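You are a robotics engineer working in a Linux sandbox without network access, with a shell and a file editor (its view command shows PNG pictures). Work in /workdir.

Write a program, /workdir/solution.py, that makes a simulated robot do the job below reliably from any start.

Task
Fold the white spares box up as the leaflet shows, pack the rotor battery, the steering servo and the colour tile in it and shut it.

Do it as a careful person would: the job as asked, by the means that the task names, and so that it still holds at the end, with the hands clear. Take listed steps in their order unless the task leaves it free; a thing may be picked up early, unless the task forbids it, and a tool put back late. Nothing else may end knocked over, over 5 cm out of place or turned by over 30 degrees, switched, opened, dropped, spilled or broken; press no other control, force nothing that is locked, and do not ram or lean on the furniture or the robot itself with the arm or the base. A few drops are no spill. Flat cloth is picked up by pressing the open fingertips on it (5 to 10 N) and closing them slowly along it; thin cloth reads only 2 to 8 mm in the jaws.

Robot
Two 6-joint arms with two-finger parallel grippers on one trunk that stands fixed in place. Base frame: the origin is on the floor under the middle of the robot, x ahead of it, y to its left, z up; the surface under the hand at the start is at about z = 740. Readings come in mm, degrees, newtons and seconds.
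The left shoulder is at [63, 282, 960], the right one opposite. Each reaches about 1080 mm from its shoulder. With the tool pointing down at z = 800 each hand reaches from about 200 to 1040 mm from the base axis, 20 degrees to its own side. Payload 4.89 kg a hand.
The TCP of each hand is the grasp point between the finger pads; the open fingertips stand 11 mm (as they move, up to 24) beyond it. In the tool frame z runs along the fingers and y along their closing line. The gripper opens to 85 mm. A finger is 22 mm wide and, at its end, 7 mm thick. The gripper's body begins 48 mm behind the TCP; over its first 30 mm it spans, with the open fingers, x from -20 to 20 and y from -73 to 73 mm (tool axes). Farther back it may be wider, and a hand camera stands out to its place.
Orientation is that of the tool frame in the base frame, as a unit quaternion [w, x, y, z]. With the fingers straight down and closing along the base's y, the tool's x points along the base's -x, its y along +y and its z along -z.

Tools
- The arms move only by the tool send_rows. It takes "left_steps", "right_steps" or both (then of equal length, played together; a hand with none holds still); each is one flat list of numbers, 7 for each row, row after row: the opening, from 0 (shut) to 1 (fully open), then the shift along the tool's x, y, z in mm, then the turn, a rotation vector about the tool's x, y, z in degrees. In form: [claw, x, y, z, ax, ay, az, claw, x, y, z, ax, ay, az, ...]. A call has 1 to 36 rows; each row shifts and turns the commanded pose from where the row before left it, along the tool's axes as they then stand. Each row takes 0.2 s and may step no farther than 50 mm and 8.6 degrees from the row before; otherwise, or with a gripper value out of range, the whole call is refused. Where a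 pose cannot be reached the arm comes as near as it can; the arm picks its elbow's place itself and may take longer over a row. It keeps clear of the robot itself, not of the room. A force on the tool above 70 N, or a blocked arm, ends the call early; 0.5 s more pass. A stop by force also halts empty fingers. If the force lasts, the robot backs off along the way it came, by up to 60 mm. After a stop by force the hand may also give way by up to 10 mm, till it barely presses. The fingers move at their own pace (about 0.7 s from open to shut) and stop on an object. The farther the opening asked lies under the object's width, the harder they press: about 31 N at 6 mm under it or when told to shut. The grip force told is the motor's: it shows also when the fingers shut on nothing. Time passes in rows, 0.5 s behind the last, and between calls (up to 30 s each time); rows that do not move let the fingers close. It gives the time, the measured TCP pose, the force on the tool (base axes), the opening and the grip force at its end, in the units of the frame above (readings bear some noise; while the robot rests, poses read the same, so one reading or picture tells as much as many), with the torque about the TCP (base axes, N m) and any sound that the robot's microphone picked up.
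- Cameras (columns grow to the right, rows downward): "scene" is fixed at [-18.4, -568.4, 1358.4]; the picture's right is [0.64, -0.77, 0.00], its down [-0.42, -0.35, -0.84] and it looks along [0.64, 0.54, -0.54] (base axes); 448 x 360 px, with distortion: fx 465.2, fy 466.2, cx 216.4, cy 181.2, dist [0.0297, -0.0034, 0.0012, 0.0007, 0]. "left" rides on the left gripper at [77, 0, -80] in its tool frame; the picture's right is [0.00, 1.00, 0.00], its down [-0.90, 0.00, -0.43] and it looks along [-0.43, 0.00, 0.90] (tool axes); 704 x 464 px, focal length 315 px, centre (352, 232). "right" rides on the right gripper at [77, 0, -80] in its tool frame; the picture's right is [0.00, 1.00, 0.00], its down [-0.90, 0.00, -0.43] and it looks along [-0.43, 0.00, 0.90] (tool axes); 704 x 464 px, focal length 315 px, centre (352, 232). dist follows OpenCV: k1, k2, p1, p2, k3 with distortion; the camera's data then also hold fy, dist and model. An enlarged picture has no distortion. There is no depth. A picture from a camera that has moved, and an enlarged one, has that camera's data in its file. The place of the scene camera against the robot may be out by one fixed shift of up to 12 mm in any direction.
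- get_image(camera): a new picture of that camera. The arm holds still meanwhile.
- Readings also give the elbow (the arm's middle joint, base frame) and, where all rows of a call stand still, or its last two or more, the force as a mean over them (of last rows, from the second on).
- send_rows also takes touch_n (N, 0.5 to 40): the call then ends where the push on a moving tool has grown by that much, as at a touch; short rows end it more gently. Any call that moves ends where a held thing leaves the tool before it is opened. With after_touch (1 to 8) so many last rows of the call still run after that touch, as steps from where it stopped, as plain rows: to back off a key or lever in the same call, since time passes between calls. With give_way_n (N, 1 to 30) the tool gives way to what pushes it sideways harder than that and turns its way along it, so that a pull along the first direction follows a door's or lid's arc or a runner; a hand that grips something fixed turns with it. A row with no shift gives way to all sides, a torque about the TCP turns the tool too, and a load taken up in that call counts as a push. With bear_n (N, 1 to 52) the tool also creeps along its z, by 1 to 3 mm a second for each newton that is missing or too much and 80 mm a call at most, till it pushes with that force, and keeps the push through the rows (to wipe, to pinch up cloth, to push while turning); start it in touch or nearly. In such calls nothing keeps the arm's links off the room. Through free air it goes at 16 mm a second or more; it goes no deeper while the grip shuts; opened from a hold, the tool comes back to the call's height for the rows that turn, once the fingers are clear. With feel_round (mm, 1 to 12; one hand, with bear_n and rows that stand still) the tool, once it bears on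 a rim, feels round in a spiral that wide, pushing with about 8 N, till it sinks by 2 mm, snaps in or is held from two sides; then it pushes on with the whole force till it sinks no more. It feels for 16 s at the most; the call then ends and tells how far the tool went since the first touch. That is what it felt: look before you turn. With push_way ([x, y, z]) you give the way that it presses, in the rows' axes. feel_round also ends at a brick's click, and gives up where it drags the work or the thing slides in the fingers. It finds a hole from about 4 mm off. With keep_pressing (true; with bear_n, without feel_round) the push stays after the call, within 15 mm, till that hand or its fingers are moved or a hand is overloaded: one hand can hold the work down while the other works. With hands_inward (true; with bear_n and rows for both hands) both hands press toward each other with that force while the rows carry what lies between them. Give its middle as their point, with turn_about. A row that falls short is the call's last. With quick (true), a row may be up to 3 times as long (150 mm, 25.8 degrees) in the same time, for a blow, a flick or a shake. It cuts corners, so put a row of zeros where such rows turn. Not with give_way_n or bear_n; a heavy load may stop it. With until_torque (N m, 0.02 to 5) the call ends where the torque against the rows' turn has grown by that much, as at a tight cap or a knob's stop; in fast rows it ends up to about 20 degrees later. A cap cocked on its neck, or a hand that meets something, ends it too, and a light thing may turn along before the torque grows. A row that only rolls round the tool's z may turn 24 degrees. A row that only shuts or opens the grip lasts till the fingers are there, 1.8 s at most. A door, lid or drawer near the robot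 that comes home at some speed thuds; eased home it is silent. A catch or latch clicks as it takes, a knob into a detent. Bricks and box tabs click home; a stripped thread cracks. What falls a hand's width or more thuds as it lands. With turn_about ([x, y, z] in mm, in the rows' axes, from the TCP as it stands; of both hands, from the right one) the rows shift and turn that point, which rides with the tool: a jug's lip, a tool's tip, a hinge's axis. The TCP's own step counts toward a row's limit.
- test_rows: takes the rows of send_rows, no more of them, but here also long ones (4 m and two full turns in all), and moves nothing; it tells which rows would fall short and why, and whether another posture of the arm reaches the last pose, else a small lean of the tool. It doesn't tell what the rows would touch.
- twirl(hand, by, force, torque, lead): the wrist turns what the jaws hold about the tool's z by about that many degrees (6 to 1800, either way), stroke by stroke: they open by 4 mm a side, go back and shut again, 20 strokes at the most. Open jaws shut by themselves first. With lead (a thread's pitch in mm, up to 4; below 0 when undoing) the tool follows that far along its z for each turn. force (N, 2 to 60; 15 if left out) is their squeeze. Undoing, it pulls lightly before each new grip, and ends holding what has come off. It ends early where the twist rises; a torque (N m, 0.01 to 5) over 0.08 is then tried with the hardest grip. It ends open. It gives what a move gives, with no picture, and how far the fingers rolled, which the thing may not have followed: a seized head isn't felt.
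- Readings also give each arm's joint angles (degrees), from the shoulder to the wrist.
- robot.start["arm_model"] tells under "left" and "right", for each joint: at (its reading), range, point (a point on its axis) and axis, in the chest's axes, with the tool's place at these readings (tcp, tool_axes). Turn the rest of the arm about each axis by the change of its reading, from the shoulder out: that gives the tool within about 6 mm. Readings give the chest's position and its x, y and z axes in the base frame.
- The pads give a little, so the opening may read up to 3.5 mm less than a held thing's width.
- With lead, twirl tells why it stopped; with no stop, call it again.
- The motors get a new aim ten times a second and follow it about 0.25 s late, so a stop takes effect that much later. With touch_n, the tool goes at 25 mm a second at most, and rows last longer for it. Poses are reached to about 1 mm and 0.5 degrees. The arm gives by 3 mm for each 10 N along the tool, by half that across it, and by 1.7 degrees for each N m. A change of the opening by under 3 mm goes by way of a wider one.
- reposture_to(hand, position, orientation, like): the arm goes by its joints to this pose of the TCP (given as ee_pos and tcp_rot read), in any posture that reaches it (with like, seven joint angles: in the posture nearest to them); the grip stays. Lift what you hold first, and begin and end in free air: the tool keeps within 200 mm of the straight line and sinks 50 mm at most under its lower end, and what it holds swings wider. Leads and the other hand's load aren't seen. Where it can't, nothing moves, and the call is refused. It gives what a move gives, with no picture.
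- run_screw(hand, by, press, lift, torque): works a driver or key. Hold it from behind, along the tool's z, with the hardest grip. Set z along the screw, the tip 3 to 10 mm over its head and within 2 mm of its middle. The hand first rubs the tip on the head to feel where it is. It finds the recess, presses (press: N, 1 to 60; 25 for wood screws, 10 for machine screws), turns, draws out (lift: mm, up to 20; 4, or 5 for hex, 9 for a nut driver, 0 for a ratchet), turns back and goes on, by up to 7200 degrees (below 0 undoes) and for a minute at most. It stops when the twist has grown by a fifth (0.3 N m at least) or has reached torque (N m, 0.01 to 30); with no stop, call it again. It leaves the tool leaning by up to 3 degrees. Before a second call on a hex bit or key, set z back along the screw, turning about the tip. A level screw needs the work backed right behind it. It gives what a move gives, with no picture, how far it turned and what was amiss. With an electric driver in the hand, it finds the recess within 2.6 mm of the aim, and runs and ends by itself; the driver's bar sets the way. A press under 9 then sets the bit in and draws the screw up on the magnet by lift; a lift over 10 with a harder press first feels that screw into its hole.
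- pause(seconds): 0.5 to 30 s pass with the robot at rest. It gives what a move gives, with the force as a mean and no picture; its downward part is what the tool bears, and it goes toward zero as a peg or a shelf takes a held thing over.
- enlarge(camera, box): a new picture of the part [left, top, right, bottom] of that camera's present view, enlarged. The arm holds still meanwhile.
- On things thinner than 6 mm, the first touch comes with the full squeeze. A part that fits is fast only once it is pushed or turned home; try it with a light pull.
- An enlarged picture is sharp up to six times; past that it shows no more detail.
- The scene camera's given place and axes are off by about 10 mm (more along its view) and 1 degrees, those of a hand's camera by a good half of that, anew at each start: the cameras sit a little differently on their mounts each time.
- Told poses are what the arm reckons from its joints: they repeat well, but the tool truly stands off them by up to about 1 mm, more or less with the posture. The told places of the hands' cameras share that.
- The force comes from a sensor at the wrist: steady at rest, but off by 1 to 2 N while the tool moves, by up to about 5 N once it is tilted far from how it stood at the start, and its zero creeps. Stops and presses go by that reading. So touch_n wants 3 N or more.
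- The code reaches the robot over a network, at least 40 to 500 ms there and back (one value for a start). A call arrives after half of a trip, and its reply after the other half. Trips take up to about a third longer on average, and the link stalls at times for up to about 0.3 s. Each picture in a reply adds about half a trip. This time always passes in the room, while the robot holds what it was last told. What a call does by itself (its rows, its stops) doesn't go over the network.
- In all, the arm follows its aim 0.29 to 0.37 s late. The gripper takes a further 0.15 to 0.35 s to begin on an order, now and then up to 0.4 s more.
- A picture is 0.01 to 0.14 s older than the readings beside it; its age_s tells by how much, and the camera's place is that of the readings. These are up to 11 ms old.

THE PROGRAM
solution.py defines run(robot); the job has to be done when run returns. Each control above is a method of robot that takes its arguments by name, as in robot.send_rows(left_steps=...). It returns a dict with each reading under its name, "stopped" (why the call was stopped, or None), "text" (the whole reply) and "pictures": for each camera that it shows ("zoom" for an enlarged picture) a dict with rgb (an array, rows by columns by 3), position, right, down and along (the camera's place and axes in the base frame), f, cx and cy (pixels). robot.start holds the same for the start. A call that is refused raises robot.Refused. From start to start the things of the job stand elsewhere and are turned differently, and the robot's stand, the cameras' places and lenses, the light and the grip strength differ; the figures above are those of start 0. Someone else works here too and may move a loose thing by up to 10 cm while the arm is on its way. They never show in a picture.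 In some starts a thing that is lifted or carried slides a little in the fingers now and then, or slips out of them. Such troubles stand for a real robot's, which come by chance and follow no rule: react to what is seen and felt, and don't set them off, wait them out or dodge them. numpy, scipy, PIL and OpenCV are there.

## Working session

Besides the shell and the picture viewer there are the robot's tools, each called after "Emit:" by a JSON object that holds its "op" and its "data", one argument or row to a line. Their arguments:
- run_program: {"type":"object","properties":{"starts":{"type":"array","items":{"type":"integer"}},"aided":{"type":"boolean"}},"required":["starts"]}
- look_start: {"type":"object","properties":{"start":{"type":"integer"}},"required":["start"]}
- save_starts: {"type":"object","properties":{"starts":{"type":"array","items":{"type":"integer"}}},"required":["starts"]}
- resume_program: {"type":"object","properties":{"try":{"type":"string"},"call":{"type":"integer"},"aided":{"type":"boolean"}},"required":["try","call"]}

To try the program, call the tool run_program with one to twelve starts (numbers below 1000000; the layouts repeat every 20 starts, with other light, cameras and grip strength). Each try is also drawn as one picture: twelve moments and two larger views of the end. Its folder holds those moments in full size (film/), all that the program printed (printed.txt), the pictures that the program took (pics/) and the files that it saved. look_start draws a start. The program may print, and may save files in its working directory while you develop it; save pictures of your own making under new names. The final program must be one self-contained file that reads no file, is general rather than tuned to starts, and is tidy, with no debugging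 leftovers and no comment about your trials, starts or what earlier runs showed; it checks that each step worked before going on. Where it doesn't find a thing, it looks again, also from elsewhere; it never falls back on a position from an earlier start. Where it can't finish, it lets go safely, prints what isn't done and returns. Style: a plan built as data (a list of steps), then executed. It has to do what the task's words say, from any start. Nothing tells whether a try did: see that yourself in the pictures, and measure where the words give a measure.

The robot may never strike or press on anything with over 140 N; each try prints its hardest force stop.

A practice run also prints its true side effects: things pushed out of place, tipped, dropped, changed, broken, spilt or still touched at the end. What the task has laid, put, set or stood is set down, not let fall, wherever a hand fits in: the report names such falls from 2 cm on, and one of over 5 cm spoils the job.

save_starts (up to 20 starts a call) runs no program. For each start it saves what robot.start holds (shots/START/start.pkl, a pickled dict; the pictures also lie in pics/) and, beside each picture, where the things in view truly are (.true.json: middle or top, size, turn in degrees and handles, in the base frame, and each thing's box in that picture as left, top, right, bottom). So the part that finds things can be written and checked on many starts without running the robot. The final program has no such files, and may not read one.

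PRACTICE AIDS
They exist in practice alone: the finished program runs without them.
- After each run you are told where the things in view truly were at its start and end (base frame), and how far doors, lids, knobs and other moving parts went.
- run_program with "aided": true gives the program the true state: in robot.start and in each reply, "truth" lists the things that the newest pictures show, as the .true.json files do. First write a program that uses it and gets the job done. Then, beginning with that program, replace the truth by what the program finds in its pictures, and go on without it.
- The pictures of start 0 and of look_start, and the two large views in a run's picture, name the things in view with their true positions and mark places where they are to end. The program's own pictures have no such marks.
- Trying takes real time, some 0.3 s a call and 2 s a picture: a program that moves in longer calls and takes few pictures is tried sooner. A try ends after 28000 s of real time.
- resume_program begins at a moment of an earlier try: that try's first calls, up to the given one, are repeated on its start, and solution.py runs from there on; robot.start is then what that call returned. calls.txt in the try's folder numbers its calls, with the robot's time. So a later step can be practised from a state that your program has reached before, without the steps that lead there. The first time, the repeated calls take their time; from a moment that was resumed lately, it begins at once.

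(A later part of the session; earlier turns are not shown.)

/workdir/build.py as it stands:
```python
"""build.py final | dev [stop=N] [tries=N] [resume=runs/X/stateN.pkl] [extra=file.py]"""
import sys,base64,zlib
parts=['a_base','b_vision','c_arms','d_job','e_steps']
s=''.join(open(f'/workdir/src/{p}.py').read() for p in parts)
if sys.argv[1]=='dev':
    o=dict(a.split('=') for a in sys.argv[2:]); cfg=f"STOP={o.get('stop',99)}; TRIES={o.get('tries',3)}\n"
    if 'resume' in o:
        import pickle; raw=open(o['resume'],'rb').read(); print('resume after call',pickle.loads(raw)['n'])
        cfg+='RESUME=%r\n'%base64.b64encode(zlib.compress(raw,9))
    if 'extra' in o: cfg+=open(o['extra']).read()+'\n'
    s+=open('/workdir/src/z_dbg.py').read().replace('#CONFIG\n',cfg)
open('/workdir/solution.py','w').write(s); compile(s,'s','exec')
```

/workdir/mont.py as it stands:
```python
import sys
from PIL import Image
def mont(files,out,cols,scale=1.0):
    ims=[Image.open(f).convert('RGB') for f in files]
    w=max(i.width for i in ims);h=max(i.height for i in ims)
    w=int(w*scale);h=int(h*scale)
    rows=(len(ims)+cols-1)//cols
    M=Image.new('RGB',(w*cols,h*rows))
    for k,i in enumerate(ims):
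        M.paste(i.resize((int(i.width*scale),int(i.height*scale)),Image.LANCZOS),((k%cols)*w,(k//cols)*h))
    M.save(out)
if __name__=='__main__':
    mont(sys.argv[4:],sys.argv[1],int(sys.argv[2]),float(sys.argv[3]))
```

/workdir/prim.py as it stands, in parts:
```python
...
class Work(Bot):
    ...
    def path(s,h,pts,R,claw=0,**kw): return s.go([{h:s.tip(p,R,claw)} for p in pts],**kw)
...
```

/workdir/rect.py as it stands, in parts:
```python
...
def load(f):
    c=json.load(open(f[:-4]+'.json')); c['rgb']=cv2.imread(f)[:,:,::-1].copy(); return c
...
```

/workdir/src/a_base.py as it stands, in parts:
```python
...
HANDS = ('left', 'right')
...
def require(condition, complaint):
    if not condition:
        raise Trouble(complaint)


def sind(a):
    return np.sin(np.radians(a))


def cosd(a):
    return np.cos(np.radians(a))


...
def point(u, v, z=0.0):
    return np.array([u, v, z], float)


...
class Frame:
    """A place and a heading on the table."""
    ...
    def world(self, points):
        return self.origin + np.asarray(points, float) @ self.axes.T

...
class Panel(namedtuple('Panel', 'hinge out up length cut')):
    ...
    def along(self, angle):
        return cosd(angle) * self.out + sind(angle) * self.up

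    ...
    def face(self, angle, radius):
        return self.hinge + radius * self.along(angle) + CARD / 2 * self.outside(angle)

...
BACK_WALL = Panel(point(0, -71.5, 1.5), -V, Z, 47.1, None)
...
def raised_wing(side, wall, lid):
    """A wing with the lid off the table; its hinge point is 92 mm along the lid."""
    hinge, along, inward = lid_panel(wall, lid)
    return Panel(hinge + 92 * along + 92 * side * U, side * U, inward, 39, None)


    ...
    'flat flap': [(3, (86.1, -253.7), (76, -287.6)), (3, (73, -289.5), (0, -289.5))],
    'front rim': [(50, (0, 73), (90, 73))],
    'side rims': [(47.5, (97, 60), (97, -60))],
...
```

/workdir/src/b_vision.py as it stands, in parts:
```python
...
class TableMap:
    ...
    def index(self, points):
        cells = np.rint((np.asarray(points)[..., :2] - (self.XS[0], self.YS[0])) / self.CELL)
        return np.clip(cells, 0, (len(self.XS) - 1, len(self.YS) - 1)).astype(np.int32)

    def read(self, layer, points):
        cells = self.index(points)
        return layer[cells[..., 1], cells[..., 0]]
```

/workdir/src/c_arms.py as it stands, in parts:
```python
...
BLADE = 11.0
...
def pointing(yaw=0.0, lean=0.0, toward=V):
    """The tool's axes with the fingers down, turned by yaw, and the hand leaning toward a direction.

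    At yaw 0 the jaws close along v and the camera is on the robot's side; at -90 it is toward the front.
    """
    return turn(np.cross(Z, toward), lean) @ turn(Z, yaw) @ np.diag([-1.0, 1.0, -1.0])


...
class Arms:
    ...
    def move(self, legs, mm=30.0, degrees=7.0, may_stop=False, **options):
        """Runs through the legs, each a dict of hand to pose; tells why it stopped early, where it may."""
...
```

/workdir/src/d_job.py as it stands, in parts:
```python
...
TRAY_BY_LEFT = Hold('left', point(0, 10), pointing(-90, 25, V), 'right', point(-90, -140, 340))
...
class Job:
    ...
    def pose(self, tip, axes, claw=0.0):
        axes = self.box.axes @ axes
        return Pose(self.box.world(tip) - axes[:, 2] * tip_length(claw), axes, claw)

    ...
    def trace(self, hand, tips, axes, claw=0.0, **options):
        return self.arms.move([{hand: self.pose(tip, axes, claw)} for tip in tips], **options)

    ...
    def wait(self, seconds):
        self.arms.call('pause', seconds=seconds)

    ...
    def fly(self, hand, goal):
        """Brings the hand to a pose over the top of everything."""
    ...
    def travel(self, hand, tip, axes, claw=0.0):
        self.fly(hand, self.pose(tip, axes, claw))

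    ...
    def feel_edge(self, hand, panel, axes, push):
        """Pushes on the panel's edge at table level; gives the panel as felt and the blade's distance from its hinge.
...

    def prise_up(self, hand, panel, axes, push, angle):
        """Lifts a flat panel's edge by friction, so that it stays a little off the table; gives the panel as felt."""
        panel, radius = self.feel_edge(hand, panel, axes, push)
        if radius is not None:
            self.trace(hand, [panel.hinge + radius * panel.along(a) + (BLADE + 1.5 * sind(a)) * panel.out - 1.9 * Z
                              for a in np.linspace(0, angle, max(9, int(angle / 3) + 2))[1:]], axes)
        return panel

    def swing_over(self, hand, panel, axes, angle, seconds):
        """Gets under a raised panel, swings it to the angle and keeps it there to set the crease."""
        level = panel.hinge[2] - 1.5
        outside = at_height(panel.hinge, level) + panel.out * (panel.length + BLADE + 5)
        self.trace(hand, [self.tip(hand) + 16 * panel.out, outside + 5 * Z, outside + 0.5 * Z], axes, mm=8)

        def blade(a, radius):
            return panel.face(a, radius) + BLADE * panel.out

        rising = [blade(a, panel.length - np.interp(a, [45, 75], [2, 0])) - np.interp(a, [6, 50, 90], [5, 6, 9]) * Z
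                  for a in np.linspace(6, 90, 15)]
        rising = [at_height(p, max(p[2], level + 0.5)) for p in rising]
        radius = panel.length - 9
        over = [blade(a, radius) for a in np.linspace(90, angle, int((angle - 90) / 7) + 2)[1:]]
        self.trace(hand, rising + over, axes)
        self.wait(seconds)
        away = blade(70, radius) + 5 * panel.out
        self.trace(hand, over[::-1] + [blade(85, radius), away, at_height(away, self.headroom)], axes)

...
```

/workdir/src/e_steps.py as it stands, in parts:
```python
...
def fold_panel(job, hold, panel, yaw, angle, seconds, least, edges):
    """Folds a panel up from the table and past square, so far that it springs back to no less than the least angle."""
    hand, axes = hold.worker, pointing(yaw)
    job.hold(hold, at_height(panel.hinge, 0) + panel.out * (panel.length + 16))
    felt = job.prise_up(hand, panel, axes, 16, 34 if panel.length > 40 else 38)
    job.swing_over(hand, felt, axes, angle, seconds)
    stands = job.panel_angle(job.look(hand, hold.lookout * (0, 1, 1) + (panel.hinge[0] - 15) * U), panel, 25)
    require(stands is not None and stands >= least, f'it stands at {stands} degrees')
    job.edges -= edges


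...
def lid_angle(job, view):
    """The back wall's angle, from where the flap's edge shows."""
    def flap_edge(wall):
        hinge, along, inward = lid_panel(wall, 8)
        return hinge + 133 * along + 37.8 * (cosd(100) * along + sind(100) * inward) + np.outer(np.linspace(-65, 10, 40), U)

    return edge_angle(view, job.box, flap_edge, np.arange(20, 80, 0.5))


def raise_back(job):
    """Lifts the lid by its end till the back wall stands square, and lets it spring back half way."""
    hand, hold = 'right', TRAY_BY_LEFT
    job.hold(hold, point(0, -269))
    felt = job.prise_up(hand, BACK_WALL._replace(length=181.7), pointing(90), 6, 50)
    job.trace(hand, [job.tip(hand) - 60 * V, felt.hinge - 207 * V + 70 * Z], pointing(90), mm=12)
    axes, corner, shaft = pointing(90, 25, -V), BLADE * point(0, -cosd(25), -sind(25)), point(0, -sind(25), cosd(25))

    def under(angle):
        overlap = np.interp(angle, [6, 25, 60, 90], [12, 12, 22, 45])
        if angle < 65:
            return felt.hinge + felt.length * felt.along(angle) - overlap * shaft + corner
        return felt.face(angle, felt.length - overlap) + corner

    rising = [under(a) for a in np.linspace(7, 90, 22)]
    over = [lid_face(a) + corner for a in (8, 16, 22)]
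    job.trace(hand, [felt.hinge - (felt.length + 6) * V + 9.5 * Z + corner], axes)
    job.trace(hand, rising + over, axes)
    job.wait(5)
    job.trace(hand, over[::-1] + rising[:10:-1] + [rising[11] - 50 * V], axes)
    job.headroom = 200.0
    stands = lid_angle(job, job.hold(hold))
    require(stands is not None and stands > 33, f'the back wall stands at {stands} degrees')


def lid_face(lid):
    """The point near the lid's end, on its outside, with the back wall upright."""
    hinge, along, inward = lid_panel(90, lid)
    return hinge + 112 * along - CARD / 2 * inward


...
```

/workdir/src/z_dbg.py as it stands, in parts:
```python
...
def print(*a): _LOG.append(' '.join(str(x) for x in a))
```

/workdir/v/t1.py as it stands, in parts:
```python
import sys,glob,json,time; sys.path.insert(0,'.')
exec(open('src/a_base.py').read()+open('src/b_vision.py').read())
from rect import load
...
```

```bash
cd /workdir && python3 - <<'EOF'
p='src/d_job.py'; s=open(p).read()
old=s[s.index("    def prise_up(self"):s.index("    def swing_over(")]
new='''    def prise_up(self, hand, panel, axes, push, angle, curl=0.0):
        """Lifts a flat panel's edge by friction, so that it stays a little off the table; gives the panel as felt.

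        curl is how much shorter the panel gets where it bends at a crease of its own.
        """
        panel, radius = self.feel_edge(hand, panel, axes, push)
        if radius is not None:
            self.trace(hand, [panel.hinge + (radius - curl * min(a / 20, 1)) * panel.along(a)
                              + (BLADE + 1.5 * sind(a)) * panel.out - 1.9 * Z
                              for a in np.linspace(0, angle, max(9, int(angle / 3) + 2))[1:]], axes, mm=5)
        return panel

'''
s=s.replace(old,new)
open(p,'w').write(s)
p='src/e_steps.py'; s=open(p).read()
s=s.replace("pointing(90), 6, 50)","pointing(90), 12, 45, 2.5)")
open(p,'w').write(s)
p='src/a_base.py'; s=open(p).read()
s=s.replace("[(50, (0, 73), (90, 73))]","[(50, (0, 71.7), (90, 71.7))]")
open(p,'w').write(s)
EOF
python3 build.py dev tries=1 resume=runs/032_start3/state13.pkl
```

```text
resume after call 192
```

Emit:
{"op": "resume_program", "data": {
  "try": "032_start3",
  "call": 192,
  "aided": true
}}

```text
start 3: the program ran to its end; ended at 437 s after 27 calls; force stops 0; side effects: fs box is still touched; picture: runs/033_start3/film.png
truly, at the start (base frame, mm): white spares box middle [553.0, 44.0, 741.0], turned -179.0 degrees; rotor battery middle [646.0, 292.0, 750.0], turned 35.0 degrees; white spares box inside top [553.0, 42.0, 743.0], turned -179.0 degrees; steering servo middle [459.0, 267.0, 750.0], turned 69.0 degrees; colour tile middle [447.0, -289.0, 749.0], turned 167.0 degrees; white spares box left lid wing middle [665.0, -143.0, 741.0], turned to 0.0 degrees (shut 90.0, open 0.0); white spares box lid flap middle [556.0, -227.0, 741.0], turned to 0.0 degrees (shut 90.0, open 0.0); white spares box lid middle [555.0, -142.0, 741.0],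 turned to -0.0 degrees (shut 90.0, open 0.0); white spares box left back ear middle [674.0, -50.0, 741.0], turned to 0.0 degrees (shut 90.0, open 0.0); white spares box inner wall middle [551.0, 192.0, 741.0], turned to 0.0 degrees (shut 90.0, open 0.0); white spares box wall top middle [551.0, 166.0, 741.0], turned to -0.0 degrees (shut 90.0, open 0.0); white spares box back wall middle [554.0, -52.0, 741.0], turned to -0.0 degrees (shut 90.0, open 0.0); white spares box front wall middle [552.0, 139.0, 741.0], turned to -0.0 degrees (shut 90.0, open 0.0); white spares box right lid wing middle [445.0, -146.0, 741.0], turned to 0.0 degrees (shut 90.0, open 0.0); white spares box right front ear middle [432.0, 140.0, 741.0], turned to -0.0 degrees (shut 90.0, open 0.0); white spares box left front ear middle [672.0, 142.0, 741.0], turned to -0.0 degrees (shut 90.0, open 0.0)
truly, at the end (base frame, mm): white spares box middle [559.0, 44.0, 741.0], turned -179.0 degrees; rotor battery middle [646.0, 292.0, 750.0], turned 35.0 degrees; white spares box inside top [559.0, 42.0, 743.0], turned -179.0 degrees; steering servo middle [459.0, 267.0, 750.0], turned 69.0 degrees; colour tile middle [447.0, -289.0, 749.0], turned 167.0 degrees; white spares box inner wall middle [558.0, 109.0, 767.0], turned to 99.3 degrees (shut 90.0, open 0.0); white spares box front wall middle [557.0, 116.0, 765.0], turned to 89.5 degrees (shut 90.0, open 0.0); white spares box wall top middle [558.0, 112.0, 789.0], turned to 79.7 degrees (shut 90.0, open 0.0); white spares box right front ear middle [490.0, 111.0, 765.0], turned to 89.6 degrees (shut 90.0, open 0.0); white spares box right side middle [462.0, 42.0, 765.0], turned to 89.6 degrees (shut 90.0, open 0.0); white spares box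 left side middle [656.0, 46.0, 765.0], turned to 89.4 degrees (shut 90.0, open 0.0); white spares box right back ear middle [490.0, -29.0, 765.0], turned to 81.6 degrees (shut 90.0, open 0.0); white spares box left back ear middle [631.0, -27.0, 765.0], turned to 81.0 degrees (shut 90.0, open 0.0); white spares box back wall middle [561.0, -51.0, 743.0], turned to 4.1 degrees (shut 90.0, open 0.0); white spares box lid flap middle [563.0, -160.0, 844.0], turned to 100.0 degrees (shut 90.0, open 0.0); white spares box lid middle [562.0, -125.0, 788.0], turned to 36.9 degrees (shut 90.0, open 0.0)
truly, parts that move: white spares box left lid wing turns from 90 (shut) to 0 (open) degrees: 0 at the start, 0 to 93.1 on the way, 48.5 at the end; white spares box lid flap turns from 90 (shut) to 0 (open) degrees: 0 at the start, 0 to 170.6 on the way, 100 at the end; white spares box lid turns from 90 (shut) to 0 (open) degrees: -0 at the start, -0.2 to 36.9 on the way, 36.9 at the end; white spares box left back ear turns from 90 (shut) to 0 (open) degrees: 0 at the start, 0 to 81 on the way, 81 at the end; white spares box inner wall turns from 90 (shut) to 0 (open) degrees: 0 at the start, 0 to 99.3 on the way, 99.3 at the end; white spares box wall top turns from 90 (shut) to 0 (open) degrees: -0 at the start, -0 to 79.7 on the way, 79.7 at the end; white spares box back wall turns from 90 (shut) to 0 (open) degrees: -0 at the start, -0.2 to 4.1 on the way, 4.1 at the end; white spares box front wall turns from 90 (shut) to 0 (open) degrees: -0 at the start, -0 to 89.5 on the way, 89.5 at the end
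raise the back wall: the back wall stands at 33.0 degrees
END at step 13 {'RS': 90, 'LS': 89, 'RF': 90, 'RB': 82, 'LB': 81, 'FW': 90, 'WT': 80, 'IW': 99, 'BW': 4, 'LID': 37, 'FL': 100, 'RW': 48, 'LW': 48}
```

```bash
cd /workdir && cat runs/033_start3/log.txt | cut -c1-150; ls runs/033_start3/pics | tail -4; sed -n 1,12p runs/023_start3/printed.txt | cut -c1-150;  python3 mont.py /tmp/m.png 2 1 $(ls runs/033_start3/pics/*right.png | tail -2)
```

```text
== 13 raise the back wall (after call 192)
  #193 t=376 RS=90 LS=90 RB=81 LB=81 WT=80 IW=99 FL=100 RW=48 LW=48 |l [  -1.7 -147.9   20.1] F[-1.  -1.2 -0.4] o50 stopped in row 3 (left hand): the 
  #194 t=378  |l [  -2.  -147.7  109.6] F[-0.9 -0.7 -1.1] o52 
  #195 t=381 FW=90 |l [ -0.4 100.1 199.7] F[ 0.2 -0.2  0.1] o52 
  #196 t=382  |r [ -13.5 -139.6  249.7] F[-0.3  0.   0. ] o85 
  look 1.4 box557.2,42.7,1.0 err[ 0.9  1.3 -0. ] RF=90
  #198 t=386  |l [ 0.1 10.2 62. ] F[-0.5 -1.1 -0.3] o52 
  #199 t=389  |l [-0.7 10.5 13. ] F[-1.2 -0.9  0. ] o52 
  #200 t=390  |l [-0.7 10.4  7.8] F[-0.9 -0.9  0.3] o52 stopped in row 5 (left hand): the force on the tool changed by as much as was asked; the c
  #201 t=393  |l [ 0.5 10.4  7. ] F[-5.1  0.1 33.5] o54 
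  #202 t=394  |r [ -13.8 -139.6  249.4] F[-0.2 -0.7 -0.1] o85 
  look 0.6 box557.2,42.3,0.9 err[0.8 1.7 0.1] 
  spare colour tile [-113.8 -329. ] 76 err [-0.9  1.7] 1
  #204 t=398  |r [   0.  -269.5   28. ] F[-0.2 -0.7 -0.3] o0 
  #205 t=399  |r [  -0.3 -269.5    5.2] F[-0.4 -0.5 -0.2] o0 
  #206 t=401  |r [  -0.7 -269.7   -0. ] F[-0.1 -0.3 -0.1] o0 stopped in row 6 (right hand): the force on the tool changed by as much as was asked; the
  #207 t=403  |r [   0.7 -262.5   -0.4] F[-1.1 -5.1  1.7] o0 
  #208 t=404  |r [   0.7 -262.4   -0.4] F[ 0.5 -9.7  1.5] o0 
  #209 t=405  |r [   0.7 -262.3   -0.4] F[ 0.6 -9.8  1.6] o0 
  #210 t=406  |r [   0.7 -262.2   -0.3] F[  0.5 -12.7   1.4] o0 
  #211 t=413 LID=8 |r [   0.5 -205.6  123.3] F[-0.5 -0.6 -0.8] o0 
  #212 t=416  |r [   0.5 -275.8   70.7] F[-0.3 -0.6 -0.1] o0 
  #213 t=417  |r [   1.  -267.6    6.3] F[ 0.2 -0.8 -0.5] o0 
  #214 t=423 BW=4 LID=37 |r [  0.8 -40.4 148.4] F[-0.2 -1.2 -0.9] o0 
  #215 t=428  |l [ 0.9 11.1  6.9] F[-4.   0.3 35. ] o54 |r [  0.7 -40.3 148. ] F[-0.3 -1.  -0.7] o0 
  #216 t=432  |r [   0.6 -237.   118.4] F[-0.  -0.7 -0.7] o0 
  #217 t=434  |r [  -0.2 -237.2  200.5] F[-0.2 -0.4 -0.8] o0 
  #218 t=437  |r [ -12.3 -139.4  248.5] F[-0.2 -0.1 -0.4] o85 
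  look 2.2 box558.6,42.1,0.6 err[0.4 1.9 0.4] 
  angle 33.0
raise the back wall: the back wall stands at 33.0 degrees
END at step 13 {'RS': 90, 'LS': 89, 'RF': 90, 'RB': 82, 'LB': 81, 'FW': 90, 'WT': 80, 'IW': 99, 'BW': 4, 'LID': 37, 'FL': 100, 'RW': 48, 'LW': 48}
246_right.json
246_right.png
264_right.json
264_right.png
hold t=303 RS=91 LS=90 RB=81 LB=82 FW=89 WT=89 IW=90 FL=100 RW=86 LW=86 box[   0.    0.    1. -179.    0.] |l [0.6 9.7 7.3] F[-4.9  0.1 33. ] 
  edge 0 -2.5 6.6 [  -0.8 -264.    -0.3] -0.2
first t=311 BW=26 LID=16  |r [  -0.2 -224.9  109.6] F[-1.3 -2.6 -0.6] 
second t=314 BW=4 LID=-1  |r [  -0.4 -278.3   40.2] F[-0.3 -0.1 -0.1] 
under t=316   |r [  -0.2 -268.3    9.1] F[-0.1 -0.6 -0.7] 
  b t=318 BW=10 LID=8 FL=114  |r [  -0.2 -252.6   46.6] F[ -1.3 -10.2   1.6] 
  b t=319 BW=4 LID=-1 FL=100  |r [  -0.1 -225.5   88.4] F[-0.1 -1.1 -0.7] 
  b t=321   |r [  -0.1 -187.7  119.8] F[-0.2 -1.  -1.1] 
  b t=322   |r [   0.4 -144.8  136.1] F[-0.1 -0.9 -0.9] 
  b t=324   |r [   0.2 -101.9  136.3] F[-0.  -1.  -0.9] 
  b t=325   |r [  0.1 -81.8 132. ] F[-0.1 -0.9 -1. ] 
lid t=326   |r [  0.5 -48.1 127.3] F[-0.1 -1.  -0.9] 
```

View /tmp/m.png

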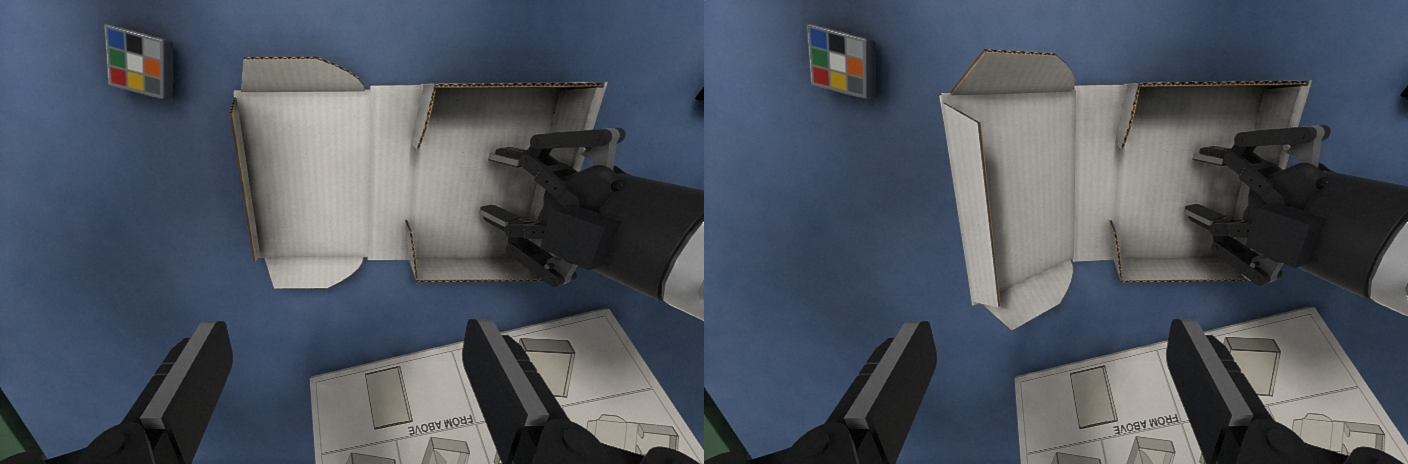

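```bash
cd /workdir
python3 - <<'EOF'
p='src/d_job.py'; s=open(p).read()
old=s[s.index("    def prise_up(self"):s.index("    def swing_over(")]
new='''    def prise_up(self, hand, panel, axes):
        """Lifts a flat panel's edge by friction, so that it stays a little off the table; gives the panel as felt."""
        panel, radius = self.feel_edge(hand, panel, axes, 16)
        if radius is not None:
            self.trace(hand, [panel.hinge + radius * panel.along(a) + (BLADE + 1.5 * sind(a)) * panel.out - 1.9 * Z
                              for a in np.linspace(0, 34 if panel.length > 40 else 38, 14)[1:]], axes)
        return panel

'''
s=s.replace(old,new)
open(p,'w').write(s)
p='src/e_steps.py'; s=open(p).read()
s=s.replace("job.prise_up(hand, panel, axes, 16, 34 if panel.length > 40 else 38)","job.prise_up(hand, panel, axes)")
old=s[s.index("def raise_back(job)"):s.index("def lid_face")]
new='''def lift_by_flap(job, hand):
    """Takes the standing flap between the jaws and lifts the lid and the back wall by it, as one straight piece."""
    def grasp(wall, claw, depth=15):
        heading = wall + np.interp(wall, [0, 45], [100, 84])
        tip = BACK_WALL.hinge + 180.2 * BACK_WALL.along(wall) + depth * BACK_WALL.along(heading)
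        return {hand: job.pose(tip, pointing(0, heading - 90, V), claw)}

    job.fly(hand, grasp(0, 0.35, 55)[hand])
    require(not job.arms.move([grasp(0, 0.35)], mm=5, touch_n=5), 'the jaws did not get round the flap')
    job.arms.move([grasp(0, 0.0)])
    job.arms.move([grasp(wall, 0.0) for wall in np.linspace(0, 45, 16)[1:]])
    job.wait(2)
    job.arms.move([grasp(wall, 0.0) for wall in np.linspace(45, 21, 7)[1:]])
    job.arms.move([grasp(21, 0.35)], may_stop=True)
    job.arms.move([grasp(21, 0.35, 70)], may_stop=True)


def raise_back(job):
    """Brings the back wall up square and lets it spring back half way."""
    hand, hold, lean = 'right', TRAY_BY_LEFT, 35
    stands = lid_angle(job, job.hold(hold, point(0, -275)))
    if stands is None or stands < 5:
        lift_by_flap(job, hand)
    job.headroom = 200.0
    axes, shaft = pointing(90, lean, -V), point(0, -sind(lean), cosd(lean))
    corner = BLADE * np.cross(U, shaft)

    def under(angle):
        overlap = np.interp(angle, [6, 25, 55, 90], [12, 20, 24, 50])
        if angle < 90 - lean:
            return BACK_WALL.hinge + 181.7 * BACK_WALL.along(angle) - overlap * shaft + corner
        return BACK_WALL.face(angle, 181.7 - overlap) + corner

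    rising = [under(a) for a in np.linspace(10, 90, 21)]
    over = [lid_face(a) + corner for a in (8, 16, 22)]
    job.travel(hand, rising[0] + 30 * shaft - 15 * V, axes)
    job.trace(hand, [rising[0] - 15 * V] + rising + over, axes)
    job.wait(5)
    job.trace(hand, over[::-1] + rising[:7:-1] + [rising[8] - 40 * V], axes)
    stands = lid_angle(job, job.hold(hold))
    require(stands is not None and stands > 38, f'the back wall stands at {stands} degrees')


'''
s=s.replace(old,new)
s=s.replace("np.arange(20, 80, 0.5)","np.arange(-10, 80, 0.5)")
open(p,'w').write(s)
EOF
python3 -c "
import numpy as np
l=np.radians(35); print(np.cross([1,0,0],[0,-np.sin(l),np.cos(l)]))"
python3 build.py dev tries=1 resume=runs/032_start3/state13.pkl
```

```text
[ 0.         -0.81915204 -0.57357644]
resume after call 192
```

Emit:
{"op": "resume_program", "data": {
  "try": "032_start3",
  "call": 192,
  "aided": true
}}

```text
start 3: the program ran to its end; ended at 542 s after 81 calls; force stops 0; side effects: none; picture: runs/034_start3/film.png
truly, at the start (base frame, mm): white spares box middle [553.0, 44.0, 741.0], turned -179.0 degrees; rotor battery middle [646.0, 292.0, 750.0], turned 35.0 degrees; white spares box inside top [553.0, 42.0, 743.0], turned -179.0 degrees; steering servo middle [459.0, 267.0, 750.0], turned 69.0 degrees; colour tile middle [447.0, -289.0, 749.0], turned 167.0 degrees; white spares box left lid wing middle [665.0, -143.0, 741.0], turned to 0.0 degrees (shut 90.0, open 0.0); white spares box lid flap middle [556.0, -227.0, 741.0], turned to 0.0 degrees (shut 90.0, open 0.0); white spares box lid middle [555.0, -142.0, 741.0], turned to -0.0 degrees (shut 90.0, open 0.0); white spares box left back ear middle [674.0, -50.0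, 741.0], turned to 0.0 degrees (shut 90.0, open 0.0); white spares box inner wall middle [551.0, 192.0, 741.0], turned to 0.0 degrees (shut 90.0, open 0.0); white spares box wall top middle [551.0, 166.0, 741.0], turned to -0.0 degrees (shut 90.0, open 0.0); white spares box back wall middle [554.0, -52.0, 741.0], turned to -0.0 degrees (shut 90.0, open 0.0); white spares box front wall middle [552.0, 139.0, 741.0], turned to -0.0 degrees (shut 90.0, open 0.0); white spares box right lid wing middle [445.0, -146.0, 741.0], turned to 0.0 degrees (shut 90.0, open 0.0); white spares box right front ear middle [432.0, 140.0, 741.0], turned to -0.0 degrees (shut 90.0, open 0.0); white spares box left front ear middle [672.0, 142.0, 741.0], turned to -0.0 degrees (shut 90.0, open 0.0)
truly, at the end (base frame, mm): white spares box middle [558.0, 51.0, 741.0], turned -177.0 degrees; rotor battery middle [559.0, 50.0, 753.0], turned -87.0 degrees; white spares box inside top [558.0, 49.0, 743.0], turned -177.0 degrees; steering servo middle [503.0, 43.0, 753.0], turned 2.0 degrees; colour tile middle [611.0, 47.0, 752.0], turned -177.0 degrees; white spares box left lid wing middle [670.0, -81.0, 837.0], turned to 48.4 degrees (shut 90.0, open 0.0); white spares box right lid wing middle [462.0, -93.0, 837.0], turned to 47.5 degrees (shut 90.0, open 0.0); white spares box lid flap middle [568.0, -122.0, 890.0], turned to 90.9 degrees (shut 90.0, open 0.0); white spares box lid middle [567.0, -96.0, 826.0], turned to 7.4 degrees (shut 90.0, open 0.0); white spares box left back ear middle [633.0, -15.0, 766.0], turned to 85.0 degrees (shut 90.0, open 0.0); white spares box right back ear middle [492.0, -23.0, 766.0], turned to 85.1 degrees (shut 90.0, open 0.0); white spares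 box left side middle [655.0, 57.0, 765.0], turned to 88.7 degrees (shut 90.0, open 0.0); white spares box right side middle [461.0, 46.0, 765.0], turned to 88.7 degrees (shut 90.0, open 0.0); white spares box back wall middle [563.0, -37.0, 758.0], turned to 44.1 degrees (shut 90.0, open 0.0); leaflet middle [883.0, 76.0, 873.0], turned -72.0 degrees; white spares box wall top middle [554.0, 119.0, 789.0], turned to 79.7 degrees (shut 90.0, open 0.0)
truly, parts that move: white spares box left lid wing turns from 90 (shut) to 0 (open) degrees: 0 at the start, 0 to 48.5 on the way, 48.4 at the end; white spares box lid flap turns from 90 (shut) to 0 (open) degrees: 0 at the start, 0 to 100.2 on the way, 90.9 at the end; white spares box lid turns from 90 (shut) to 0 (open) degrees: -0 at the start, -0.4 to 20.2 on the way, 7.4 at the end; white spares box left back ear turns from 90 (shut) to 0 (open) degrees: 0 at the start, 0 to 90.1 on the way, 85 at the end; white spares box inner wall turns from 90 (shut) to 0 (open) degrees: 0 at the start, 0 to 99.3 on the way, 99.3 at the end; white spares box wall top turns from 90 (shut) to 0 (open) degrees: -0 at the start, -0 to 79.7 on the way, 79.7 at the end; white spares box back wall turns from 90 (shut) to 0 (open) degrees: -0 at the start, -0.2 to 90.5 on the way, 44.1 at the end; white spares box front wall turns from 90 (shut) to 0 (open) degrees: -0 at the start, -0 to 89.5 on the way, 89.5 at the end
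bring the lid down with its wings inside: a pose was out of reach
END at step 17 {'RS': 89, 'LS': 89, 'RF': 90, 'RB': 85, 'LB': 85, 'FW': 90, 'WT': 80, 'IW': 99, 'BW': 44, 'LID': 7, 'FL': 91, 'RW': 48, 'LW': 48}
```

```bash
cd /workdir && cat runs/034_start3/log.txt | cut -c1-150 | tail -n +12; ls runs/034_start3/pics | grep png | tail -22 | tr '\n' ' '
```

```text
  look 1.1 box557.4,42.1,0.7 err[0.6 1.8 0.3] 
  spare colour tile [-112.6 -329.2] 75 err [-1.   1.8] 2
  angle -6.0
  #204 t=396  |r [   0.  -242.3   56. ] F[-0.2 -0.3 -0.1] o30 
  #205 t=399  |r [  -1.2 -249.3   16.6] F[-0.5 -0.5  0. ] o30 
  #206 t=400  |r [  -0.6 -247.7   16.6] F[-0.8  2.9 -0.1] o3 
  #207 t=404 LS=89 RB=84 LB=84 BW=37 LID=10 FL=80 |r [  -0.9 -189.   139.2] F[ 0.1  2.8 -4.6] o3 
  #208 t=407  |l [ 0.4 10.6  6.9] F[-4.6 -0.7 33.9] o54 |r [  -0.8 -189.   139.4] F[ 0.2  2.6 -4.3] o3 
  #209 t=409 RB=82 LB=81 BW=20 LID=2 FL=91 |r [  -0.5 -232.5   80.1] F[-2.2  2.7 -0.7] o3 
  #210 t=410 BW=13 LID=-0 |r [  -0.4 -233.8   80.6] F[-1.  -0.2  0.5] o30 
  #211 t=411  |r [  -1.  -211.6  130.9] F[-0.9 -0.3  0.2] o30 
  #212 t=413  |r [  -0.4 -211.8  200.1] F[-1.  -0.6  0. ] o30 
  #213 t=417  |r [  -0.9 -283.7   40.4] F[ 0.1 -1.  -0.5] o0 
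  #214 t=423 RS=89 RB=90 LB=90 BW=90 LID=20 |r [ -0.6 -40.  147.9] F[ 0.1 -3.  -1.4] o0 
  #215 t=428  |l [ 0.9 10.9  6.9] F[-3.9 -1.9 35.1] o54 |r [ -0.4 -39.9 148. ] F[ 0.3 -2.2 -0.6] o0 
  #216 t=433 RB=85 LB=85 BW=45 LID=8 |r [  -0.9 -242.    98.8] F[-0.3 -0.7 -0.8] o0 
  #217 t=434  |r [  -1.3 -243.1  200. ] F[ 0.1 -1.1 -1.2] o0 
  #218 t=438  |r [ -13.5 -139.8  250.8] F[-0.1 -0.7 -0.6] o85 
  look 1.9 box559.2,42.1,0.7 err[-0.1  1.9  0.3] 
  angle 44.5
== 14 pack the rotor battery (after call 219)
  #220 t=439  |l [-1.9 11.1 18.7] F[-0.7 -0.5 -0.1] o50 stopped in row 3 (left hand): the held thing left the tool; the commanded pose is now the 
  #221 t=442  |l [-40.9 329.4 268.6] F[ 0.3 -0.3  0.2] o85 
  #222 t=444  |r [ -40.5 -400.2  269.9] F[-0.3 -0.5 -0.4] o85 
  #223 t=446  |l [-12.9  59.6 238.5] F[ 0.1 -0.1  0.4] o85 
  look 15.7 box558.3,52.4,3.3 err[-0.3 -1.4 -0.3] 
  #225 t=448  |l [162.7 233.7 228.7] F[ 0.2 -0.2  0.4] o85 
  spare rotor battery [102.9 234.6] 36 err [-1.4  0.3] -1
  #227 t=451  |l [103.5 235.3  66.2] F[0.1 0.1 0.4] o63 
  spare rotor battery [ 99.5 232.8] 35 err [2.4 0. ] 0
  #229 t=454  |l [103.5 235.2  11. ] F[-0.2  0.2  0.5] o63 
  #230 t=455  |l [103.5 235.1   6.1] F[0.  0.1 0.7] o35 
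  #231 t=460  |l [-0.2 -4.7 67.7] F[-0.2  0.  -0.7] o35 
  #232 t=463  |l [-0.1 -4.4 20.5] F[-0.2 -0.4 -0.2] o35 
  #233 t=466  |l [ 0.2 -5.1  9.4] F[-0.2 -0.3  0.7] o35 stopped in row 10 (left hand): the force on the tool changed by as much as was asked; the 
  #234 t=467  |l [ 0.2 -5.1 10.8] F[-0.  -0.5  0.1] o46 
  #235 t=469  |l [  0.1  -5.1 199.8] F[ 0.1 -0.5 -0.3] o46 
  #236 t=472  |l [ 62.1  -6.  229. ] F[ 0.1 -0.2  0.1] o85 
  spare rotor battery [ 2.6 -2.3] -85 err [ 0.1 -2. ] -2
== 15 pack the steering servo (after call 237)
  #238 t=474  |l [-12.6  59.1 239.1] F[ 0.2 -0.3  0. ] o85 
  look 0.5 box557.8,52.4,3.3 err[ 0.2 -1.5 -0.3] 
  #240 t=475  |l [-18.4 215.5 230.4] F[ 0.4 -0.6 -0.2] o85 
  spare steering servo [-80.9 217.8] 69 err [-0.2  5.6] 0
  #242 t=479  |l [-81.4 219.2  66.4] F[ 0.2 -0.6  0.1] o70 
  spare steering servo [-82.7 215.4] 69 err [2.8 4.9] -0
  #244 t=482  |l [-80.6 219.2  11.6] F[ 0.2 -0.1  0.3] o70 
  #245 t=484  |l [-80.7 219.3   5.6] F[0.2 0.2 0.5] o42 
  #246 t=487  |l [-53.2  -6.1  66.3] F[ 0.2 -0.  -0.8] o42 
  #247 t=490  |l [-52.8  -6.4  21. ] F[0.2 0.1 0. ] o42 
  #248 t=493  |l [-52.9  -6.6   8.9] F[ 0.5 -0.3  0.4] o42 stopped in row 11 (left hand): the force on the tool changed by as much as was asked; the 
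  #249 t=494  |l [-52.9  -6.6  10.8] F[ 0.3 -0.1  0.4] o53 
  #250 t=496  |l [-52.6  -6.6 199.9] F[ 0.2 -0.3 -0.2] o53 
  #251 t=498  |l [  9.7  -6.4 228.9] F[ 0.4 -0.5 -0.3] o85 
  spare steering servo [-54.5 -10.2] 0 err [-0.9  3.9] 2
== 16 pack the colour tile (after call 252)
  #253 t=499  |l [-13.   60.2 238.4] F[ 0.3 -0.1  0.3] o85 
  look 0.3 box557.9,52.6,3.3 err[-0.  -1.6 -0.3] 
  #255 t=501  |l [-40.3 330.3 268.9] F[ 0.5 -0.4  0.1] o85 
  #256 t=503  |r [ -66.7 -334.5  228.7] F[-0.  -0.3 -0.3] o85 
  spare colour tile [-129.5 -335.1] 76 err [0.1 1.2] 1
  #258 t=505  |r [-129.8 -335.4   69.3] F[ 0.1 -0.4 -0.2] o78 
  spare colour tile [-130.6 -335.1] 77 err [0.5 0.2] 0
  #260 t=508  |r [-129.6 -335.5   14. ] F[-0.5 -0.5 -0.2] o78 
  #261 t=510  |r [-129.6 -335.5    6.5] F[-0.1 -0.5 -0.1] o50 
  #262 t=518  |r [52.8 -9.  68.2] F[-0.3 -0.4 -0.8] o50 
  #263 t=520  |r [52.7 -9.  21.5] F[-0.1 -0.4 -0.5] o50 
  #264 t=523  |r [53.4 -8.7  9.4] F[-0.2 -0.3  0.6] o50 stopped in row 10 (right hand): the force on the tool changed by as much as was asked; the
  #265 t=525  |r [53.4 -8.7 11.6] F[-0.1 -0.6 -0.2] o61 
  #266 t=527  |r [ 53.4  -8.7 200.1] F[-0.4 -0.5 -0.7] o61 
  #267 t=530  |r [ -39.9 -400.2  270.7] F[ 0.1 -0.1 -0.6] o85 
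  #268 t=533  |l [115.6  -8.7 228.9] F[ 0.4 -0.4 -0.1] o85 
  spare colour tile [53.9 -8.8] -90 err [-0.  -1.2] 3
== 17 bring the lid down with its wings inside (after call 269)
  #270 t=536  |l [-39.9 330.4 270.2] F[ 0.1 -0.6  0.3] o85 
  #271 t=538  |r [-13.  -79.5 249.3] F[-0.5 -0.4 -0.4] o85 
  look 2.3 box558.7,50.5,3.3 err[-0.7  0.5 -0.3] 
  angle 41.5
  #273 t=542  |l [ 140.8 -148.3  220.2] F[ 0.3 -0.2 -0.4] o0 |r [-142.7 -154.9  221. ] F[0.  0.1 0.2] o0  left hand out of reach, approached as far as
bring the lid down with its wings inside: a pose was out of reach
END at step 17 {'RS': 89, 'LS': 89, 'RF': 90, 'RB': 85, 'LB': 85, 'FW': 90, 'WT': 80, 'IW': 99, 'BW': 44, 'LID': 7, 'FL': 91, 'RW': 48, 'LW': 48}
236_right.png 241_right.png 247_right.png 265_right.png 271_left.png 273_left.png 275_left.png 285_left.png 287_left.png 289_left.png 291_left.png 301_left.png 303_left.png 306_right.png 308_right.png 319_left.png 322_right.png 
```

View /workdir/runs/034_start3/film.png

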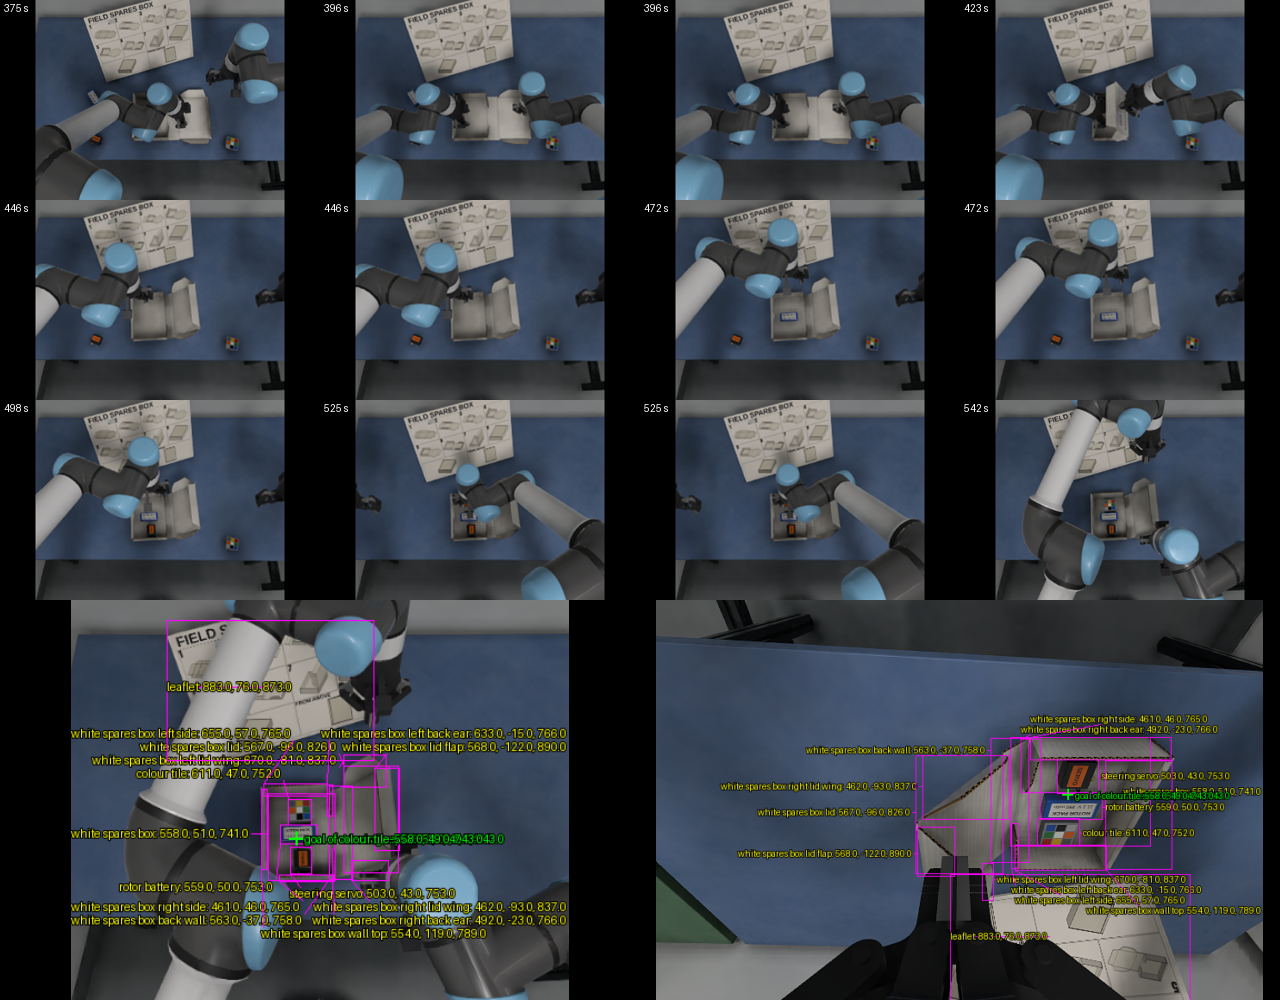

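```bash
cd /workdir && grep "#273" runs/034_start3/log.txt; python3 - <<'EOF'
import pickle,json,numpy as np,glob
s=pickle.load(open('shots/0/start.pkl','rb'))
print(s['arm_model'])
for k in range(20):
    t=json.load(open(glob.glob(f'shots/{k}/pics/*scene.true.json')[0]))
    t=t if isinstance(t,list) else t.get('things',t)
    b=[x for x in t if x['name']=='white spares box'][0]; l=[x for x in t if x['name']=='leaflet']
    print(k,np.round(b['centre'][:2]),round((b['yaw']+360)%360-180),[(np.round(x['centre']),round(x['yaw'])) for x in l])
EOF
```

```text
  #273 t=542  |l [ 140.8 -148.3  220.2] F[ 0.3 -0.2 -0.4] o0 |r [-142.7 -154.9  221. ] F[0.  0.1 0.2] o0  left hand out of reach, approached as far as the arm can: row 14 (row 14: joint 3 at its end (1 is at the shoulder); short by 7.0 mm and 0.0 degrees)
{'left': {'at': [-1.1, -3.26, 0.0, 108.07, 104.83, 90.0, -1.09], 'range': [[-170.0, 170.0], [-95.0, 112.0], [0.0, 0.0], [2.0, 164.0], [-66.0, 273.0], [-170.0, 170.0], [-175.0, 175.0]], 'point': [[60.0, 420.0, 0.0], [62.7, 282.0, 0.0], [62.7, 282.0, 0.0], [36.0, 412.5, 424.3], [414.9, 419.8, 324.1], [417.4, 292.8, 324.1], [517.4, 294.8, 224.1]], 'axis': [[0.0, 0.0, -1.0], [-0.0192, 0.9998, 0.0], [0.0, 0.0, 0.0], [-0.0192, 0.9998, 0.0], [0.0192, -0.9998, 0.0], [0.9998, 0.0192, 0.0004], [-0.0004, 0.0, 1.0]], 'slides': [False, False, False, False, False, False, False], 'tcp': [517.4, 294.8, 82.1], 'tool_axes': [[-1.0, -0.0002, -0.0004], [-0.0002, 1.0, 0.0], [0.0004, 0.0, -1.0]]}, 'right': {'at': [9.83, 0.94, 0.0, 99.54, 100.49, 89.98, 9.88], 'range': [[-170.0, 170.0], [-95.0, 112.0], [0.0, 0.0], [2.0, 164.0], [-66.0, 273.0], [-170.0, 170.0], [-175.0, 175.0]], 'point': [[60.0, -420.0, 0.0], [36.4, -284.0, 0.0], [36.4, -284.0, 0.0], [65.7, -411.9, 424.9], [445.5, -346.1,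 353.6], [423.8, -220.9, 353.6], [522.3, -203.8, 253.7]], 'axis': [[0.0, 0.0, 1.0], [-0.1708, 0.9853, 0.0], [0.0, 0.0, 0.0], [-0.1708, 0.9853, 0.0], [0.1708, -0.9853, 0.0], [-0.9853, -0.1708, -0.0002], [0.0001, 0.0004, -1.0]], 'slides': [False, False, False, False, False, False, False], 'tcp': [522.4, -203.8, 111.6], 'tool_axes': [[-1.0, 0.0007, -0.0001], [0.0007, 1.0, 0.0004], [0.0001, 0.0004, -1.0]]}}
0 [482.  30.] 23 []
1 [425.  19.] 16 [(array([739.,  48., 873.]), -93)]
2 [527. 102.] -5 []
3 [553.  44.] 1 []
4 [466. -17.] 3 [(array([753.,  69., 873.]), -76)]
5 [575. -45.] 30 []
6 [518. 137.] 11 []
7 [409.  69.] -5 [(array([778., 114., 873.]), -81)]
8 [461.  31.] -2 [(array([790., -57., 873.]), -92)]
9 [592. 107.] 1 [(array([856., -56., 873.]), -104)]
10 [551.   3.] -26 []
11 [495. -23.] -2 [(array([742.,  23., 873.]), -85)]
12 [524. -39.] -7 [(array([857., -42., 873.]), -84)]
13 [515.  92.] -16 [(array([792.,  14., 873.]), -99)]
14 [436. -12.] -3 []
15 [415.  31.] -6 [(array([741., -91., 873.]), -91)]
16 [506.  48.] 10 [(array([786., 111., 873.]), -88)]
17 [461.  46.] -17 []
18 [421.  99.] -3 [(array([804.,  92., 873.]), -101)]
19 [560. 117.] 8 []
```

```bash
cd /workdir && cat > v/ik.py <<'EOF'
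import pickle,numpy as np
from scipy.spatial.transform import Rotation as R
AM=pickle.load(open('/workdir/shots/0/start.pkl','rb'))['arm_model']
def margins(hand,P,A):
    """analytic UR IK: (reach margin mm, joints-ish) for TCP P with axes A"""
    s=1 if hand=='left' else -1
    base=np.array([60,420*s,960.]); w=P-A[:,2]*242.0   # wrist-2 centre (axis 5 meets axis 6)
    d=w-base; r=np.hypot(*d[:2]); off=127.
    if r<off+5: return -1,0,0,0
    th=np.arctan2(d[1],d[0])+s*np.arcsin(off/r); fw=np.array([np.cos(th),np.sin(th),0]); n=np.array([-np.sin(th),np.cos(th),0])
    a5=np.cross(A[:,2],n); sn=np.linalg.norm(a5); a5/=sn   # axis 5, pointing forward when tool is down
    w1=d-100*a5; rho=w1@fw; dist=np.hypot(rho,w1[2])
    roll=np.degrees(np.arctan2(np.cross(a5,-A[:,0])@-A[:,2],a5@-A[:,0]))
    return 817-dist,dist,roll,np.degrees(np.arcsin(sn))
if __name__=='__main__':
    import sys; sys.path.insert(0,'/workdir'); exec(''.join(open(f'/workdir/src/{p}.py').read() for p in ['a_base','b_vision','c_arms']))
    print(margins('left',np.array([517.4,294.8,1042.2]),pointing()), np.linalg.norm(np.array([414.9-62.7,324.1])))
    def sq(box,hand,side,wall,lid,wing,clear,higher,lean=15):
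        c=raised_wing(side,wall,lid).face(wing,22)+clear*side*U+higher*Z
        tip=c+BLADE*point(side*cosd(lean),0,-sind(lean)); ax=box.axes@pointing(0,lean,side*U)
        return round(margins(hand,box.world(tip)-24*ax[:,2],ax)[0])
    for b in [(558.7,50.5,3.3),(590,-22,4),(592,107,1),(560,117,8),(524,-39,-7),(551,3,-10),(409,69,-5),(436,-12,-3)]:
        box=Frame(*b)
        print(b,*[(h,[sq(box,h,1,*a) for a in((42,8,50,25,110),(42,8,50,25,0),(90,28,96,0,0),(90,71,96,0,0),(90,71,96,25,100))]) for h in HANDS])
EOF
python3 v/ik.py
```

```text
(np.float64(334.83224722171923), np.float64(482.16775277828077), np.float64(-0.22559745403759246), np.float64(90.0)) 478.62892724949256
(558.7, 50.5, 3.3) ('left', [-7, 23, 137, 166, 120]) ('right', [77, 112, 83, 79, 36])
(590, -22, 4) ('left', [-72, -44, 76, 106, 63]) ('right', [72, 107, 94, 93, 49])
(592, 107, 1) ('left', [-5, 26, 129, 155, 108]) ('right', [34, 67, 29, 22, -19])
(560, 117, 8) ('left', [27, 59, 171, 201, 153]) ('right', [30, 63, 35, 30, -12])
(524, -39, -7) ('left', [-38, -9, 103, 131, 86]) ('right', [174, 214, 177, 173, 128])
(551, 3, -10) ('left', [-30, 0, 102, 127, 81]) ('right', [150, 188, 140, 133, 91])
(409, 69, -5) ('left', [111, 147, 258, 290, 238]) ('right', [224, 267, 205, 196, 154])
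(436, -12, -3) ('left', [41, 73, 193, 225, 178]) ('right', [226, 270, 228, 224, 178])
```

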